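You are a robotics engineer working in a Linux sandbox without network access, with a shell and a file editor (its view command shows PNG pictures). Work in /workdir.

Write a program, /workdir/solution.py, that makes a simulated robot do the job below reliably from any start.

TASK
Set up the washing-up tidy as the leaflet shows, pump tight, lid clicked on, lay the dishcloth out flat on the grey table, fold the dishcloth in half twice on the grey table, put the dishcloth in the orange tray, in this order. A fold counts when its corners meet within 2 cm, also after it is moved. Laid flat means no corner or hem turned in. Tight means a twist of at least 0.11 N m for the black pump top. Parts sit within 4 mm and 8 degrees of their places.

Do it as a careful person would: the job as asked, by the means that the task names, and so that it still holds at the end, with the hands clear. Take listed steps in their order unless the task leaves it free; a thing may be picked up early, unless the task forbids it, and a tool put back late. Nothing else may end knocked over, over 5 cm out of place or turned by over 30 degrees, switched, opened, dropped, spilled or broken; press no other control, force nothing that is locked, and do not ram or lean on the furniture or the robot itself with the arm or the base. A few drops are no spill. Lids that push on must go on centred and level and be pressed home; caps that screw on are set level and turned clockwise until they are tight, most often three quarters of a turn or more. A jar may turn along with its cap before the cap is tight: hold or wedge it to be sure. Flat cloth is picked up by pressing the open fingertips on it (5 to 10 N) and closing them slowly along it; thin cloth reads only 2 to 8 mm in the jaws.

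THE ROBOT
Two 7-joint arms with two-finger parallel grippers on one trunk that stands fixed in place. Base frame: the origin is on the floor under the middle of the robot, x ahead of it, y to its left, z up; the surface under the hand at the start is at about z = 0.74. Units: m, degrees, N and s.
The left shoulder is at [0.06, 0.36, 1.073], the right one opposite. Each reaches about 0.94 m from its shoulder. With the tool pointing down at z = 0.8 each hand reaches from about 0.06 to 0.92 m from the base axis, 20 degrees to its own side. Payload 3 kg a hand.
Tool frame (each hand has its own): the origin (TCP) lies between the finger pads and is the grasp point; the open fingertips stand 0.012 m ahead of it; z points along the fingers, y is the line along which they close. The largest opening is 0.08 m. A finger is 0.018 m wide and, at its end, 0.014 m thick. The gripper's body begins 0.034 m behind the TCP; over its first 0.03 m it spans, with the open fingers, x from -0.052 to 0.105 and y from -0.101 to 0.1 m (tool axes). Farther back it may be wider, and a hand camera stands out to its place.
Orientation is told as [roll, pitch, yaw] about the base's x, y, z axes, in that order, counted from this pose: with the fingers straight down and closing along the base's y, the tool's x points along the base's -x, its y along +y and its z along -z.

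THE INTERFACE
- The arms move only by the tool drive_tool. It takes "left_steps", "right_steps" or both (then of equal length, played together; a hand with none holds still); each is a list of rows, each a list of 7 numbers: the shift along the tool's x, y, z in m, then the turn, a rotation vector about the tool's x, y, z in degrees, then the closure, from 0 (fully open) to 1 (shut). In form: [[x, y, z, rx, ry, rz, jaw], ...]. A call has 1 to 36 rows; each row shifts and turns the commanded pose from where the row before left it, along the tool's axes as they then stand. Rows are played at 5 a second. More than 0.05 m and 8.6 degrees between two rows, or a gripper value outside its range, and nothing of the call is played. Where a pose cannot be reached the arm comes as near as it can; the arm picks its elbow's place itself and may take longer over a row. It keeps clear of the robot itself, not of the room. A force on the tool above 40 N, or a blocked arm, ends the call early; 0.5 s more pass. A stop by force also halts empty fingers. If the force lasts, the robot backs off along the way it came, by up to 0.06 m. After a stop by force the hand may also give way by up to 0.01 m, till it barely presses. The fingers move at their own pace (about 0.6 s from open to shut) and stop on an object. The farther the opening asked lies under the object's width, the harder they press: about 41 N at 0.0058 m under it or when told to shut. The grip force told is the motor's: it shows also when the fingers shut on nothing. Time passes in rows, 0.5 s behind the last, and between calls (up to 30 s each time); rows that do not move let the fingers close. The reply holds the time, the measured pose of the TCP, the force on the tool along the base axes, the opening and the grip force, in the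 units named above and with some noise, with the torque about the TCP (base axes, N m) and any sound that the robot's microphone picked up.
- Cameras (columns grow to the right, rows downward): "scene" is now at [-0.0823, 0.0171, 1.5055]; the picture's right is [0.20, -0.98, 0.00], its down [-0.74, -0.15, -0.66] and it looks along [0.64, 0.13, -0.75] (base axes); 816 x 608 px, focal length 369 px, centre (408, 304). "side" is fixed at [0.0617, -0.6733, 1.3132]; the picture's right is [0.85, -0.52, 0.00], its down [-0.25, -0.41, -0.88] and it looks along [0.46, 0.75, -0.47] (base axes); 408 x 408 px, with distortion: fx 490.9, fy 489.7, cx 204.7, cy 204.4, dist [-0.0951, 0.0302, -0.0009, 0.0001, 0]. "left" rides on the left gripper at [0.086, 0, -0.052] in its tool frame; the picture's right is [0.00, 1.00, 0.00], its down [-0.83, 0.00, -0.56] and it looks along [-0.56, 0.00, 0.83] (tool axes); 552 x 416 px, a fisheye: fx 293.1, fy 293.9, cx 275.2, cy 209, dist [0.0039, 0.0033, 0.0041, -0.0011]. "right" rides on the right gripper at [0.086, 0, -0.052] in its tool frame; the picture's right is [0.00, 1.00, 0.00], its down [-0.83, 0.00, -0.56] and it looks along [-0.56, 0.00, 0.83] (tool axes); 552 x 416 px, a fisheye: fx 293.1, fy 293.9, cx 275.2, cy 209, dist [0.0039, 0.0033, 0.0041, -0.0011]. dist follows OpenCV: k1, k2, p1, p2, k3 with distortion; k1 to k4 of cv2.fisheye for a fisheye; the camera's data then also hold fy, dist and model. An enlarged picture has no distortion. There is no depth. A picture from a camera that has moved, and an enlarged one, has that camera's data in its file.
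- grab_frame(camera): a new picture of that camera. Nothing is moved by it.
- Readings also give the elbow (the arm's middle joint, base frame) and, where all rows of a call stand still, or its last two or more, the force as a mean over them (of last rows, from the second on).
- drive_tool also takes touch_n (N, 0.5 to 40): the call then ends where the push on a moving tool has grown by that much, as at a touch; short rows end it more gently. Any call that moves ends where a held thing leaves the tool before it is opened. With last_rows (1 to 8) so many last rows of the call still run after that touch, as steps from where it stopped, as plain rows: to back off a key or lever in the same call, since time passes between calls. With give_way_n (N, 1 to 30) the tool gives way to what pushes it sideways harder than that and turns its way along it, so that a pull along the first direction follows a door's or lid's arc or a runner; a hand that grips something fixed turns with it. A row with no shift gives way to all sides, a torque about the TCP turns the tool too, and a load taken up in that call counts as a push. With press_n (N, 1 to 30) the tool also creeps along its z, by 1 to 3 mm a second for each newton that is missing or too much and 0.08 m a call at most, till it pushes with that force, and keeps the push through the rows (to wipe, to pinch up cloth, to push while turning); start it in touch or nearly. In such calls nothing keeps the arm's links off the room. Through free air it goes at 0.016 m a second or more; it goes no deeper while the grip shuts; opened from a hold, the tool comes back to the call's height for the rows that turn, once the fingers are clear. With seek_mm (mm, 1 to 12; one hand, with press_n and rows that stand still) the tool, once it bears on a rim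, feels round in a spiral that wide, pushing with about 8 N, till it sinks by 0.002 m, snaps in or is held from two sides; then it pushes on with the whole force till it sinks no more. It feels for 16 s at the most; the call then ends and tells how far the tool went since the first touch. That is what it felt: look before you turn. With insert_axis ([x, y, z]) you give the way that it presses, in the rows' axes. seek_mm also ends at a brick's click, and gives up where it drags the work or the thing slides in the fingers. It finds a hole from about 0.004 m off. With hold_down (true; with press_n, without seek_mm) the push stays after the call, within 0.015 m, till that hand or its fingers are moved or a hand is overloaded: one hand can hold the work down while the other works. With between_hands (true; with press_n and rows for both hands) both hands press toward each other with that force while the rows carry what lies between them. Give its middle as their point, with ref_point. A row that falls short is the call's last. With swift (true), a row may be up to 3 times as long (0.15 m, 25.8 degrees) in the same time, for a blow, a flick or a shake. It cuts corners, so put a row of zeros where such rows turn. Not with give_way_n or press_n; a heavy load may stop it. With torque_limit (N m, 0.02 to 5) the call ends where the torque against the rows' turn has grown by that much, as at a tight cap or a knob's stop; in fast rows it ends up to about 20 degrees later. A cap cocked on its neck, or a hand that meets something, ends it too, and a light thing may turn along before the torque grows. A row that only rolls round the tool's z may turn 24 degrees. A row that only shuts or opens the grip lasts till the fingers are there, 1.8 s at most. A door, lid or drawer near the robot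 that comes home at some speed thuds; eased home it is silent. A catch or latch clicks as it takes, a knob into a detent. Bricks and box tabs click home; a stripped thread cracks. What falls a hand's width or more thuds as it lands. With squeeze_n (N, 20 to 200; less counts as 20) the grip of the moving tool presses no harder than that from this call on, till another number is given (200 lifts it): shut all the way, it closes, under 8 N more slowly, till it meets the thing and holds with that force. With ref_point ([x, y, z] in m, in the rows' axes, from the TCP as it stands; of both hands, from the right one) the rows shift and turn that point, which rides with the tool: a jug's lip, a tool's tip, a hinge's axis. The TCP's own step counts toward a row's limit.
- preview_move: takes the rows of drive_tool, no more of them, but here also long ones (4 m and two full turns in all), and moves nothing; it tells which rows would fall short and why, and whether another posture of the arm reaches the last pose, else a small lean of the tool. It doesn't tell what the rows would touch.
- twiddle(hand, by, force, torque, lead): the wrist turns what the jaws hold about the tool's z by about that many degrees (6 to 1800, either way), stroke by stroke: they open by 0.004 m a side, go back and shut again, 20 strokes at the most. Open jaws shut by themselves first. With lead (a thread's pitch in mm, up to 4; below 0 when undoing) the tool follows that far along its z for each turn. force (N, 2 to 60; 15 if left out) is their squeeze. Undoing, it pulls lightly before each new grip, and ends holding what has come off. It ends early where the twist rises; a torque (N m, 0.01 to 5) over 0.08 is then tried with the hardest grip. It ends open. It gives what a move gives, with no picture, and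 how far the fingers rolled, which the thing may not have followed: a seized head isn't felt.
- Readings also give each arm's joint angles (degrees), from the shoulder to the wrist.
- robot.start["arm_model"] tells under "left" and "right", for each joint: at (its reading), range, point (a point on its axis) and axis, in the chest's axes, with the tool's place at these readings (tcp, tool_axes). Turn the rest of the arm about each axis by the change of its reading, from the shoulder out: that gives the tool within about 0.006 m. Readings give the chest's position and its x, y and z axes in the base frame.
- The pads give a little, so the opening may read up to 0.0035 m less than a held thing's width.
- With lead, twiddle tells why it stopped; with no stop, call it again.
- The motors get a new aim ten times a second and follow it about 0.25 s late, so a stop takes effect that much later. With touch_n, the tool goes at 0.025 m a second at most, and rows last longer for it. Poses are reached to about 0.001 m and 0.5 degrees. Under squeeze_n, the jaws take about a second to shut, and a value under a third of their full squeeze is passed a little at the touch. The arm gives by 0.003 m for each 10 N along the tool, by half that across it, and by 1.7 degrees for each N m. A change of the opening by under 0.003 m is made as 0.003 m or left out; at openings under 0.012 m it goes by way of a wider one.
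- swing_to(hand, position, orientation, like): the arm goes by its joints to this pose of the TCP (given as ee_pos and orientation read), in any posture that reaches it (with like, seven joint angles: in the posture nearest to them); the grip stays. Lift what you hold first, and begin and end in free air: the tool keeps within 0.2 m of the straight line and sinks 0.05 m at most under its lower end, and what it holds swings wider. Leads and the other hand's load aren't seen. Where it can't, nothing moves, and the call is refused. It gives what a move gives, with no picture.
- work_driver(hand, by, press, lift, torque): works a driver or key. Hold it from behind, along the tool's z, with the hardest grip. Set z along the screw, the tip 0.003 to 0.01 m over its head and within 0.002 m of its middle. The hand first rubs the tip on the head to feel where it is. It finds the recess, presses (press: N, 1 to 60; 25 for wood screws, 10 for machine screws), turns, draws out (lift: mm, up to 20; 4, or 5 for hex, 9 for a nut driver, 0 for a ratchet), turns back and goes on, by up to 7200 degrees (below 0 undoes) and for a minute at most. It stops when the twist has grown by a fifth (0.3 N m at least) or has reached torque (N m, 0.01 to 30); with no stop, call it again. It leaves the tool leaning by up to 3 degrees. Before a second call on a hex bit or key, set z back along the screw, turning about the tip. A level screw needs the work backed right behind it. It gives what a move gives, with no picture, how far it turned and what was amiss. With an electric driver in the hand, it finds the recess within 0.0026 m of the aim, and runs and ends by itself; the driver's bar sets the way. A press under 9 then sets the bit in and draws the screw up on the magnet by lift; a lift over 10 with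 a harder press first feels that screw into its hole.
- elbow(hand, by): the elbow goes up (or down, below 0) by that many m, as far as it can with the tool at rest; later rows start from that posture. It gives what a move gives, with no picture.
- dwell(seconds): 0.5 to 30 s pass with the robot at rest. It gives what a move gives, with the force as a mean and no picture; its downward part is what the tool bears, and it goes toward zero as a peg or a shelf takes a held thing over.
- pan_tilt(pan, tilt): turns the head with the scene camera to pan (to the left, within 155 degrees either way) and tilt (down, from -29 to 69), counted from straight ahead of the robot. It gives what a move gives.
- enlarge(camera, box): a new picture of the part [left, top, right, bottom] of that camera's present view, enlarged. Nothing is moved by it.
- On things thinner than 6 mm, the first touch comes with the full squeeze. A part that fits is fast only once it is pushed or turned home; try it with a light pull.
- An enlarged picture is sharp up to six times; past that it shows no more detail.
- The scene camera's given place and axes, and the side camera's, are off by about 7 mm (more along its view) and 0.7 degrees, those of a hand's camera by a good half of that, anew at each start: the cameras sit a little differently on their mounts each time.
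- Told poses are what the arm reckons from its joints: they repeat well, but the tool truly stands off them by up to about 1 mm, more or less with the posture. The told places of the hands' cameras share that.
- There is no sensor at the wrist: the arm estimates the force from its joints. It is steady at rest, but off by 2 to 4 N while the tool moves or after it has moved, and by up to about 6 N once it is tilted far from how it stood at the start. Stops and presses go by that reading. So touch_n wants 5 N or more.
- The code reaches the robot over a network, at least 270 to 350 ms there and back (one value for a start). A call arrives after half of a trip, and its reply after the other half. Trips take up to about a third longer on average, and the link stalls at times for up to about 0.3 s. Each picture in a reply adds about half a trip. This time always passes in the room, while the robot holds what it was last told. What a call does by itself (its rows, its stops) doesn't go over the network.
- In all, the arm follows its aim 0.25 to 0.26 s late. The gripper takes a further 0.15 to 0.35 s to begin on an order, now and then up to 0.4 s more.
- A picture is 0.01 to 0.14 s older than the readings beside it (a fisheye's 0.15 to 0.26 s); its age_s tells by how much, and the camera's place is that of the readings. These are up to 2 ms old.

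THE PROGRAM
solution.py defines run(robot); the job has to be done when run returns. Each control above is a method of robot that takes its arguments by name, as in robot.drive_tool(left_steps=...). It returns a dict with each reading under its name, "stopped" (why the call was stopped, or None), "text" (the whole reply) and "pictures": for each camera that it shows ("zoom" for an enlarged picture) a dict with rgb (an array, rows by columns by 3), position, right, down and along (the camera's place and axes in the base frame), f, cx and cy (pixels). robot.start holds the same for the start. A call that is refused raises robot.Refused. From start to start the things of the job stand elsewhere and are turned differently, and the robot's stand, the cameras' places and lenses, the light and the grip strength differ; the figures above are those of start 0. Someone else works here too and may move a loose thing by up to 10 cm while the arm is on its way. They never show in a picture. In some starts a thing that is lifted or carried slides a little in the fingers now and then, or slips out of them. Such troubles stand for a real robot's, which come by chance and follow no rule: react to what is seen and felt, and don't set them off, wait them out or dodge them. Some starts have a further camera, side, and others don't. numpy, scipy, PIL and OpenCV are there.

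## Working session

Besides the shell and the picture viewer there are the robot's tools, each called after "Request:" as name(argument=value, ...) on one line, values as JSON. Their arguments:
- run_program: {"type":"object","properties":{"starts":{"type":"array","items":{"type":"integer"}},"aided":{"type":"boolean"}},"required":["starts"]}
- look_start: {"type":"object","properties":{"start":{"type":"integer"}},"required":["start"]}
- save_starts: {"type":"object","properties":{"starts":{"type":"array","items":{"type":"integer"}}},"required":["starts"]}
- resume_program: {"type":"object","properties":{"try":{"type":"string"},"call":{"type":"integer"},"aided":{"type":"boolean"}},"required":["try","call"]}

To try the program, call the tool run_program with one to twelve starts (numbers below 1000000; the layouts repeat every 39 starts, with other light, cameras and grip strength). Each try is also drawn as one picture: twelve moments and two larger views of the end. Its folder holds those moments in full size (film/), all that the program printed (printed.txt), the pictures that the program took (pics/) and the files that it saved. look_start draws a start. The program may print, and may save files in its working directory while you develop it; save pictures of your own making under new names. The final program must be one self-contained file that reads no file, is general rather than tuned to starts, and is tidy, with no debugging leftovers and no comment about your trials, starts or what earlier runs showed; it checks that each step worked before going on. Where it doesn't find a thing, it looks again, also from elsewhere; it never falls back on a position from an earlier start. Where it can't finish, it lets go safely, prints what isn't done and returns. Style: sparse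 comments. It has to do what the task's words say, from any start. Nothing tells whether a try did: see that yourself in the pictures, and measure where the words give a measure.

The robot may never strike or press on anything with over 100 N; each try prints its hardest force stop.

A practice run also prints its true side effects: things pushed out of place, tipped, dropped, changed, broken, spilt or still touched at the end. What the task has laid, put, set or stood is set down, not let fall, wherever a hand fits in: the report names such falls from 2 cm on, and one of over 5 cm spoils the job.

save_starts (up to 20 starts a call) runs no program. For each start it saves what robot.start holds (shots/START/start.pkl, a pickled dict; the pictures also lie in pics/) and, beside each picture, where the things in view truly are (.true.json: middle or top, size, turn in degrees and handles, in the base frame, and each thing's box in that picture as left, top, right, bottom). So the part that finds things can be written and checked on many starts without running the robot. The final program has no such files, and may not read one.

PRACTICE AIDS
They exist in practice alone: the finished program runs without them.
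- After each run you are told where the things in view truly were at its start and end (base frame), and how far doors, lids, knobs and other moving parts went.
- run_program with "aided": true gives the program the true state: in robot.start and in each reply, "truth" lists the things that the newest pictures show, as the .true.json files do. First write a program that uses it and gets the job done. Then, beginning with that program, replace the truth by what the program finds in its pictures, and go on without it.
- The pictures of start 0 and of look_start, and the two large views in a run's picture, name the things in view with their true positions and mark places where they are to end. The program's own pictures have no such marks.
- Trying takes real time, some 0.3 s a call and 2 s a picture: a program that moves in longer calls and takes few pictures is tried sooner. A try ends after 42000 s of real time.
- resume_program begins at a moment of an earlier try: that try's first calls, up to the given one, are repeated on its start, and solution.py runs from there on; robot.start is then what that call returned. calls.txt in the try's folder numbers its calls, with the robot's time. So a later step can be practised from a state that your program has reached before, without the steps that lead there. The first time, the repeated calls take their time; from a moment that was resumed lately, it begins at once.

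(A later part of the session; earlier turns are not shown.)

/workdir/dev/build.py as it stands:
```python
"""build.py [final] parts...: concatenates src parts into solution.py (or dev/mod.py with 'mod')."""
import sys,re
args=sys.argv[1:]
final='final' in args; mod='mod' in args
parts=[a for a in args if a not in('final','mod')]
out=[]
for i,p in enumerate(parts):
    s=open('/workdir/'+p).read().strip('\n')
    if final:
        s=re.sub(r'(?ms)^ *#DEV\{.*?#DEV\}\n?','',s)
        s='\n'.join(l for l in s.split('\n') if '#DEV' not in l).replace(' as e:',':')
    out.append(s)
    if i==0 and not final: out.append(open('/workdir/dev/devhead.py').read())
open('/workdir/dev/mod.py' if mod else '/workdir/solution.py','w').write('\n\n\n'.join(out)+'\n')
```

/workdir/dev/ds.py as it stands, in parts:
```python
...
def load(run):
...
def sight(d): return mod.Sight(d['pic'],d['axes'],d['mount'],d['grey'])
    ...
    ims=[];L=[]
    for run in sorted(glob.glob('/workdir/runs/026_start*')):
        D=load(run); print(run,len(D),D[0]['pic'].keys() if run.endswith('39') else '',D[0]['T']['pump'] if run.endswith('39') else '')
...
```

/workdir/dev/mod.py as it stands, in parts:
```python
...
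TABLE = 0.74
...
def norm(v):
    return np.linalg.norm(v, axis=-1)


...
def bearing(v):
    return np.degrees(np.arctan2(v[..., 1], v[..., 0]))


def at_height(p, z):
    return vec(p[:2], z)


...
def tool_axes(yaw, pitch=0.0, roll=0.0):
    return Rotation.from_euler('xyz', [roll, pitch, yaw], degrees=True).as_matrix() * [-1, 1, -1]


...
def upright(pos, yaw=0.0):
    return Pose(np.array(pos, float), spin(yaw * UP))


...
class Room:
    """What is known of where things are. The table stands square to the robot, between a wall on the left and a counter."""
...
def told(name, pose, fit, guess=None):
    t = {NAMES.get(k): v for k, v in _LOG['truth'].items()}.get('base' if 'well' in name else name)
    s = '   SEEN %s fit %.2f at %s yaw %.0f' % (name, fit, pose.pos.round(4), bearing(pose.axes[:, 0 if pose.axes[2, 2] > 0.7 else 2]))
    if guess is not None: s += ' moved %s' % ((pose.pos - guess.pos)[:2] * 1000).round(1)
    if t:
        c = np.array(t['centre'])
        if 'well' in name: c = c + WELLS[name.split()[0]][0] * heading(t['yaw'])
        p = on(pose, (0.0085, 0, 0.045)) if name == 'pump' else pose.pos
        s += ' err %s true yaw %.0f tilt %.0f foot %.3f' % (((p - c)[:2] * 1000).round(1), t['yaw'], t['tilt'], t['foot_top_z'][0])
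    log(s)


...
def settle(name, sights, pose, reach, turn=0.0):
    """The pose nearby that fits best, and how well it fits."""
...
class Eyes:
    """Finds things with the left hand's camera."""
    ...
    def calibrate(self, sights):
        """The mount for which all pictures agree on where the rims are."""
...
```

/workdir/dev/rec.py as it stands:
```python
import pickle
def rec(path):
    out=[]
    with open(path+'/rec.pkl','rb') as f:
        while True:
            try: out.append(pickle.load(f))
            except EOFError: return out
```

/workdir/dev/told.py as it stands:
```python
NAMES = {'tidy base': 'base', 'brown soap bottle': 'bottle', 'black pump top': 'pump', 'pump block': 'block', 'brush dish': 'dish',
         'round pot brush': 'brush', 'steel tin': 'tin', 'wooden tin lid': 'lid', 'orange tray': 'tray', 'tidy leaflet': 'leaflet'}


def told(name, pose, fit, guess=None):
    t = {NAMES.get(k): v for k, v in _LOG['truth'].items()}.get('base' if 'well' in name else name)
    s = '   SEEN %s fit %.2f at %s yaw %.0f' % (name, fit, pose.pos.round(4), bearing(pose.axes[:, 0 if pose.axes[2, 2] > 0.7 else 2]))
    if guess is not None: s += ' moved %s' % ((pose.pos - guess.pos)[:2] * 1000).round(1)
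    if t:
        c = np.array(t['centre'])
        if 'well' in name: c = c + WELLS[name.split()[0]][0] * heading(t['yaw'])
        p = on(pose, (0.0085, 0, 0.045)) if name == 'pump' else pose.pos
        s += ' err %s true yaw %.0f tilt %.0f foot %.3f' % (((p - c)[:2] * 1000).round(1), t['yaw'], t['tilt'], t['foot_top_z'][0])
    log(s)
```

View /workdir/dev/v/a.png

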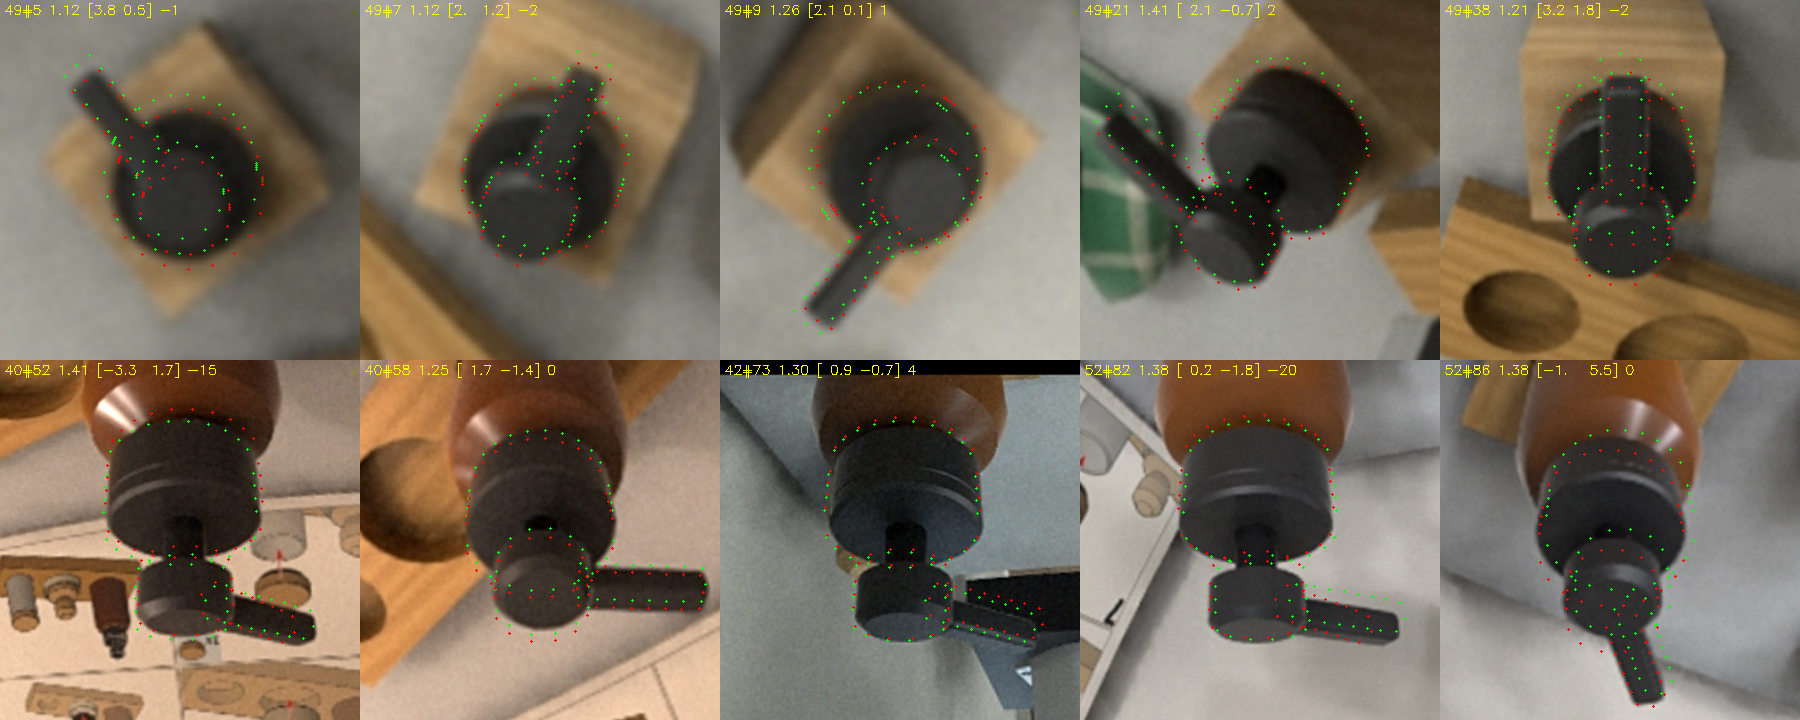

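View /workdir/dev/v/b.png

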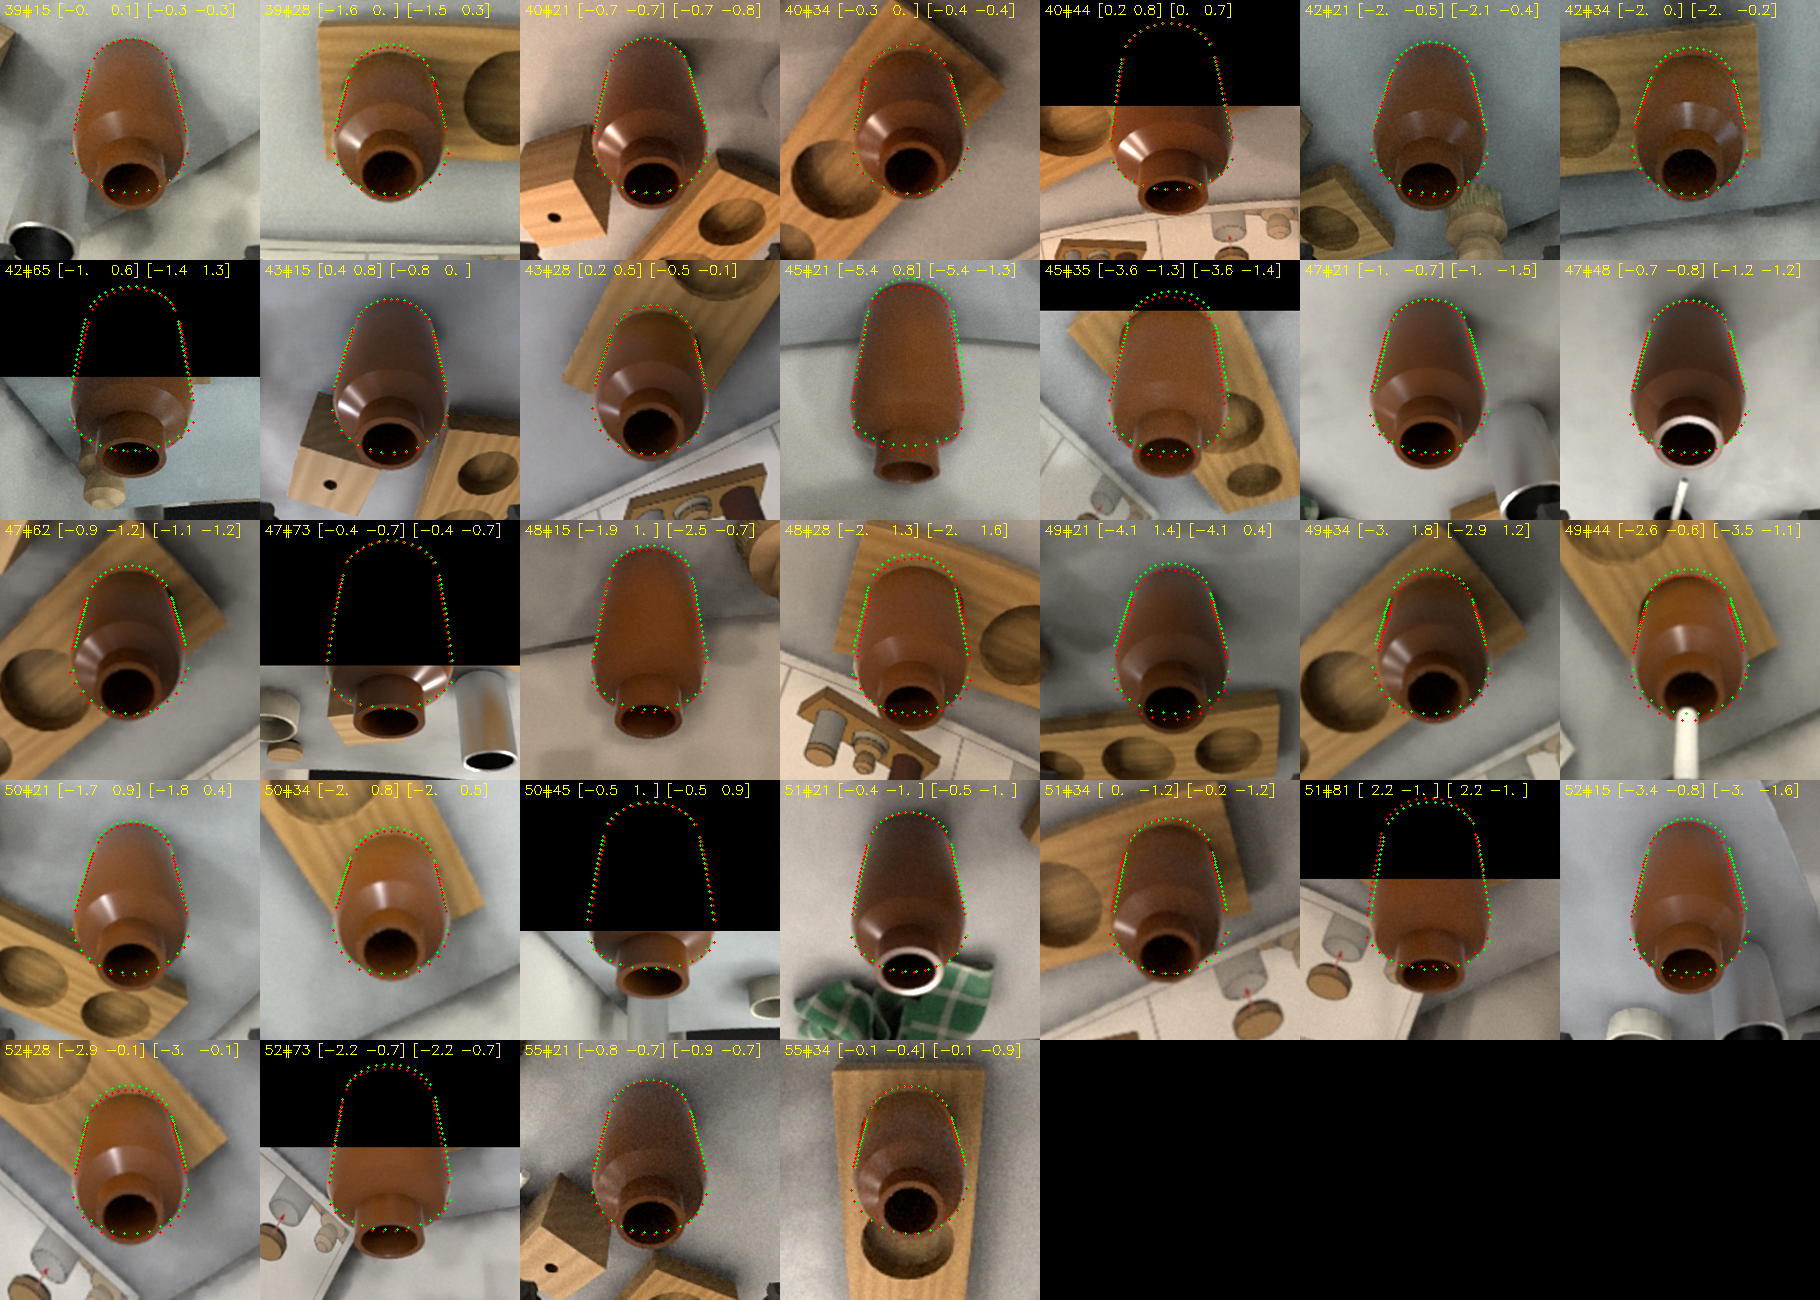

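```bash
cd /workdir/dev; cat > v12.py <<'EOF'
from ds import *
mod.told=lambda *a:None; mod.log=lambda *a:None
def hover_errors(D,mount,first):
    E=[]
    for d in D:
        if not d['wide'] or d['n']<=first: continue
        d=dict(d,mount=mount); T=d['T']; t=T['bottle']; tp=T['pump']; b=T['base']; A=tool_axes(bearing(-d['axes'][:,0]))
        if t['tilt']<3 and 'bottle' in d['fresh'] and norm((d['pos']-t['centre'])[:2])<.02 and not(tp['tilt']<30 and norm(np.subtract(tp['centre'],t['centre'])[:2])<.02 and tp['foot_top_z'][0]<.8) and t['foot_top_z'][0]<.75:
            p0=upright(at_height(t['centre'],t['foot_top_z'][0])); p,_=settle('bottle',[sight(d)],p0,.012); E.append(((p.pos-p0.pos)@A*1000)[:2])
    return np.round(E,1).tolist()
for run in sorted(glob.glob('/workdir/runs/026_start*'))[int(sys.argv[1])::2]:
    D=load(run); k=next(i for i,d in enumerate(D) if d['wide']); T=D[k]['T']
    room=Room(); room.things={n:upright(at_height(np.array(T[n]['centre']),TABLE),T[n]['yaw']) for n in('base','bottle','dish','tin','lid')}
    class B: left=None
    e=Eyes(B,room); S=[sight(d) for d in D[k-4:k-1]]
    print(run[-2:],'old',(D[0]['mount']*np.repeat([1000,1],3)).round(2),hover_errors(D,D[0]['mount'],0))
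    e.calibrate(S+[sight(D[k])]); print('   +1',(e.mount*np.repeat([1000,1],3)).round(2),hover_errors(D,e.mount,0))
EOF
(python3 v12.py 0 > v/o0.txt & python3 v12.py 1 > v/o1.txt; wait); cat v/o0.txt v/o1.txt
```

```text
39 old [ 1.05  0.42 -1.91  0.25  0.08  0.04] [[-0.3, -0.3], [-1.5, 0.3]]
   +1 [ 0.45 -0.65 -1.6   0.2   0.13 -0.16] [[-0.5, -1.0], [-1.8, -0.4]]
42 old [-5.35  2.86  2.26 -0.07 -0.13 -0.11] [[-2.1, -0.4], [-2.0, -0.2], [-1.4, 1.3]]
   +1 [-5.2   1.32  3.35 -0.07 -0.2  -0.62] [[-1.3, -1.1], [-1.5, -0.8], [-1.0, -0.0]]
45 old [-0.27  3.51 -0.97 -0.41 -0.14 -0.05] [[-5.4, -1.3], [-3.6, -1.4]]
   +1 [ 1.03  3.73 -0.07 -0.34 -0.31 -0.16] [[-2.5, -1.0], [-1.9, -1.4]]
48 old [ 1.25  0.35 -4.46  0.37  0.03  0.01] [[-2.5, -0.7], [-2.0, 1.6]]
   +1 [ 1.82  0.83 -4.57  0.3  -0.03  0.32] [[-2.0, -0.5], [-1.5, 1.8]]
50 old [-3.88  3.29 -2.16  0.38  0.11  0.24] [[-1.8, 0.4], [-2.0, 0.5], [-0.5, 0.9]]
   +1 [-5.14  2.67 -0.72  0.27  0.17  0.31] [[-1.9, -0.2], [-2.1, 0.2], [-2.5, 0.5]]
52 old [ 1.14 -1.1   2.24  0.18 -0.43  0.24] [[-3.0, -1.6], [-3.0, -0.1], [-2.2, -0.7]]
   +1 [ 0.7  -1.83  2.73  0.03 -0.4   0.35] [[-3.0, -2.2], [-3.1, -0.6], [-2.7, -1.2]]
40 old [ 0.82 -3.61 -2.09  0.13 -0.33  0.02] [[-0.7, -0.8], [-0.4, -0.4], [0.0, 0.7]]
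   +1 [-0.63 -3.55 -2.37  0.16 -0.16 -0.04] [[-1.9, -0.7], [-1.4, -0.4], [-1.9, 0.6]]
43 old [-2.16  3.73  1.65  0.05  0.17  0.19] [[-0.8, 0.0], [-0.5, -0.1]]
   +1 [-3.14  3.14  1.68  0.07  0.29 -0.04] [[-1.4, -0.3], [-0.7, 0.8]]
47 old [-0.26  0.8  -2.86 -0.01 -0.17  0.02] [[-1.0, -1.5], [-1.2, -1.2], [-1.1, -1.2], [-0.4, -0.7]]
   +1 [-1.44  0.36 -1.91 -0.21 -0.08  0.38] [[-1.2, -1.9], [-1.2, -1.5], [-1.4, -1.6], [-2.2, -0.8]]
49 old [-6.09  0.28  2.22  0.31 -0.09  0.06] [[-4.1, 0.4], [-2.9, 1.2], [-3.5, -1.1]]
   +1 [-6.42 -0.02  2.56  0.29 -0.07  0.02] [[-4.2, 0.3], [-3.0, 1.1], [-3.8, -1.3]]
51 old [ 2.16 -0.1  -8.19  0.24  0.08  0.17] [[-0.5, -1.0], [-0.2, -1.2], [2.2, -1.0]]
   +1 [ 2.12 -0.9  -8.59  0.13  0.1   0.21] [[-0.8, -1.6], [-0.3, -1.8], [2.2, -1.6]]
55 old [-0.6  -1.66 -4.78  0.06 -0.   -0.12] [[-0.9, -0.7], [-0.1, -0.9]]
   +1 [-1.53 -1.65 -5.07  0.14  0.1  -0.34] [[-1.8, -0.5], [-0.8, -0.7]]
```

```bash
cd /workdir; ls; ls src dev; wc -l src/*.py dev/*.py | tail -70; cat dev/b.sh
```

```text
dev
pics
runs
shots
solution.py
src
start0
dev:
__pycache__
aided.py
asm0.py
b.sh
build.py
bx.sh
cl0.py
cl1.py
cl2.py
cl3.py
cl4.py
data.py
devhead.py
ds.py
exp1.py
fake.py
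g1.py
k1.py
k2.py
kin0.py
lay.py
lay2.py
lay3.py
lg.sh
lib0.py
mod.py
mounts.pkl
p1.py
p2.py
p3.py
p4.py
pic.py
plan_view.py
r_asm.py
rec.py
seen.pkl
sheet.py
surveys.py
t1.py
t2.py
t3.py
told.py
truth.py
tw.py
v
v1.py
v10.py
v11.py
v12.py
v2.py
v3.py
v4.py
v5.py
v6.py
v7.py
v8.py
v9.py
vd.py
x.py
x0.py
x1.py
x2.py

src:
a_core.py
b_room.py
c_view.py
d_parts.py
e_sheet.py
f_tidy.py
   436 src/a_core.py
    75 src/b_room.py
    66 src/c_view.py
   281 src/d_parts.py
   142 src/e_sheet.py
   282 src/f_tidy.py
    65 dev/aided.py
   176 dev/asm0.py
    14 dev/build.py
   351 dev/cl0.py
   434 dev/cl1.py
   493 dev/cl2.py
   526 dev/cl3.py
   404 dev/cl4.py
    18 dev/data.py
    31 dev/devhead.py
    37 dev/ds.py
    23 dev/exp1.py
    26 dev/fake.py
    17 dev/g1.py
    23 dev/k1.py
    26 dev/k2.py
    18 dev/kin0.py
    25 dev/lay.py
    23 dev/lay2.py
    15 dev/lay3.py
    93 dev/lib0.py
  1354 dev/mod.py
    42 dev/p1.py
     4 dev/p2.py
    30 dev/p3.py
    28 dev/p4.py
     6 dev/pic.py
    10 dev/plan_view.py
    10 dev/r_asm.py
     7 dev/rec.py
    17 dev/sheet.py
    13 dev/surveys.py
    43 dev/t1.py
    15 dev/t2.py
    14 dev/t3.py
    14 dev/told.py
     7 dev/truth.py
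    17 dev/tw.py
    21 dev/v1.py
    22 dev/v10.py
    19 dev/v11.py
    17 dev/v12.py
    14 dev/v2.py
    40 dev/v3.py
    13 dev/v4.py
    15 dev/v5.py
    25 dev/v6.py
    24 dev/v7.py
    21 dev/v8.py
    28 dev/v9.py
    17 dev/vd.py
    27 dev/x.py
    58 dev/x0.py
    50 dev/x1.py
   163 dev/x2.py
  6325 total
cd /workdir; python3 dev/build.py $2 src/a_core.py src/b_room.py src/c_view.py dev/told.py src/e_sheet.py src/d_parts.py src/f_tidy.py $(ls src/g_*.py 2>/dev/null) dev/$1.py
```

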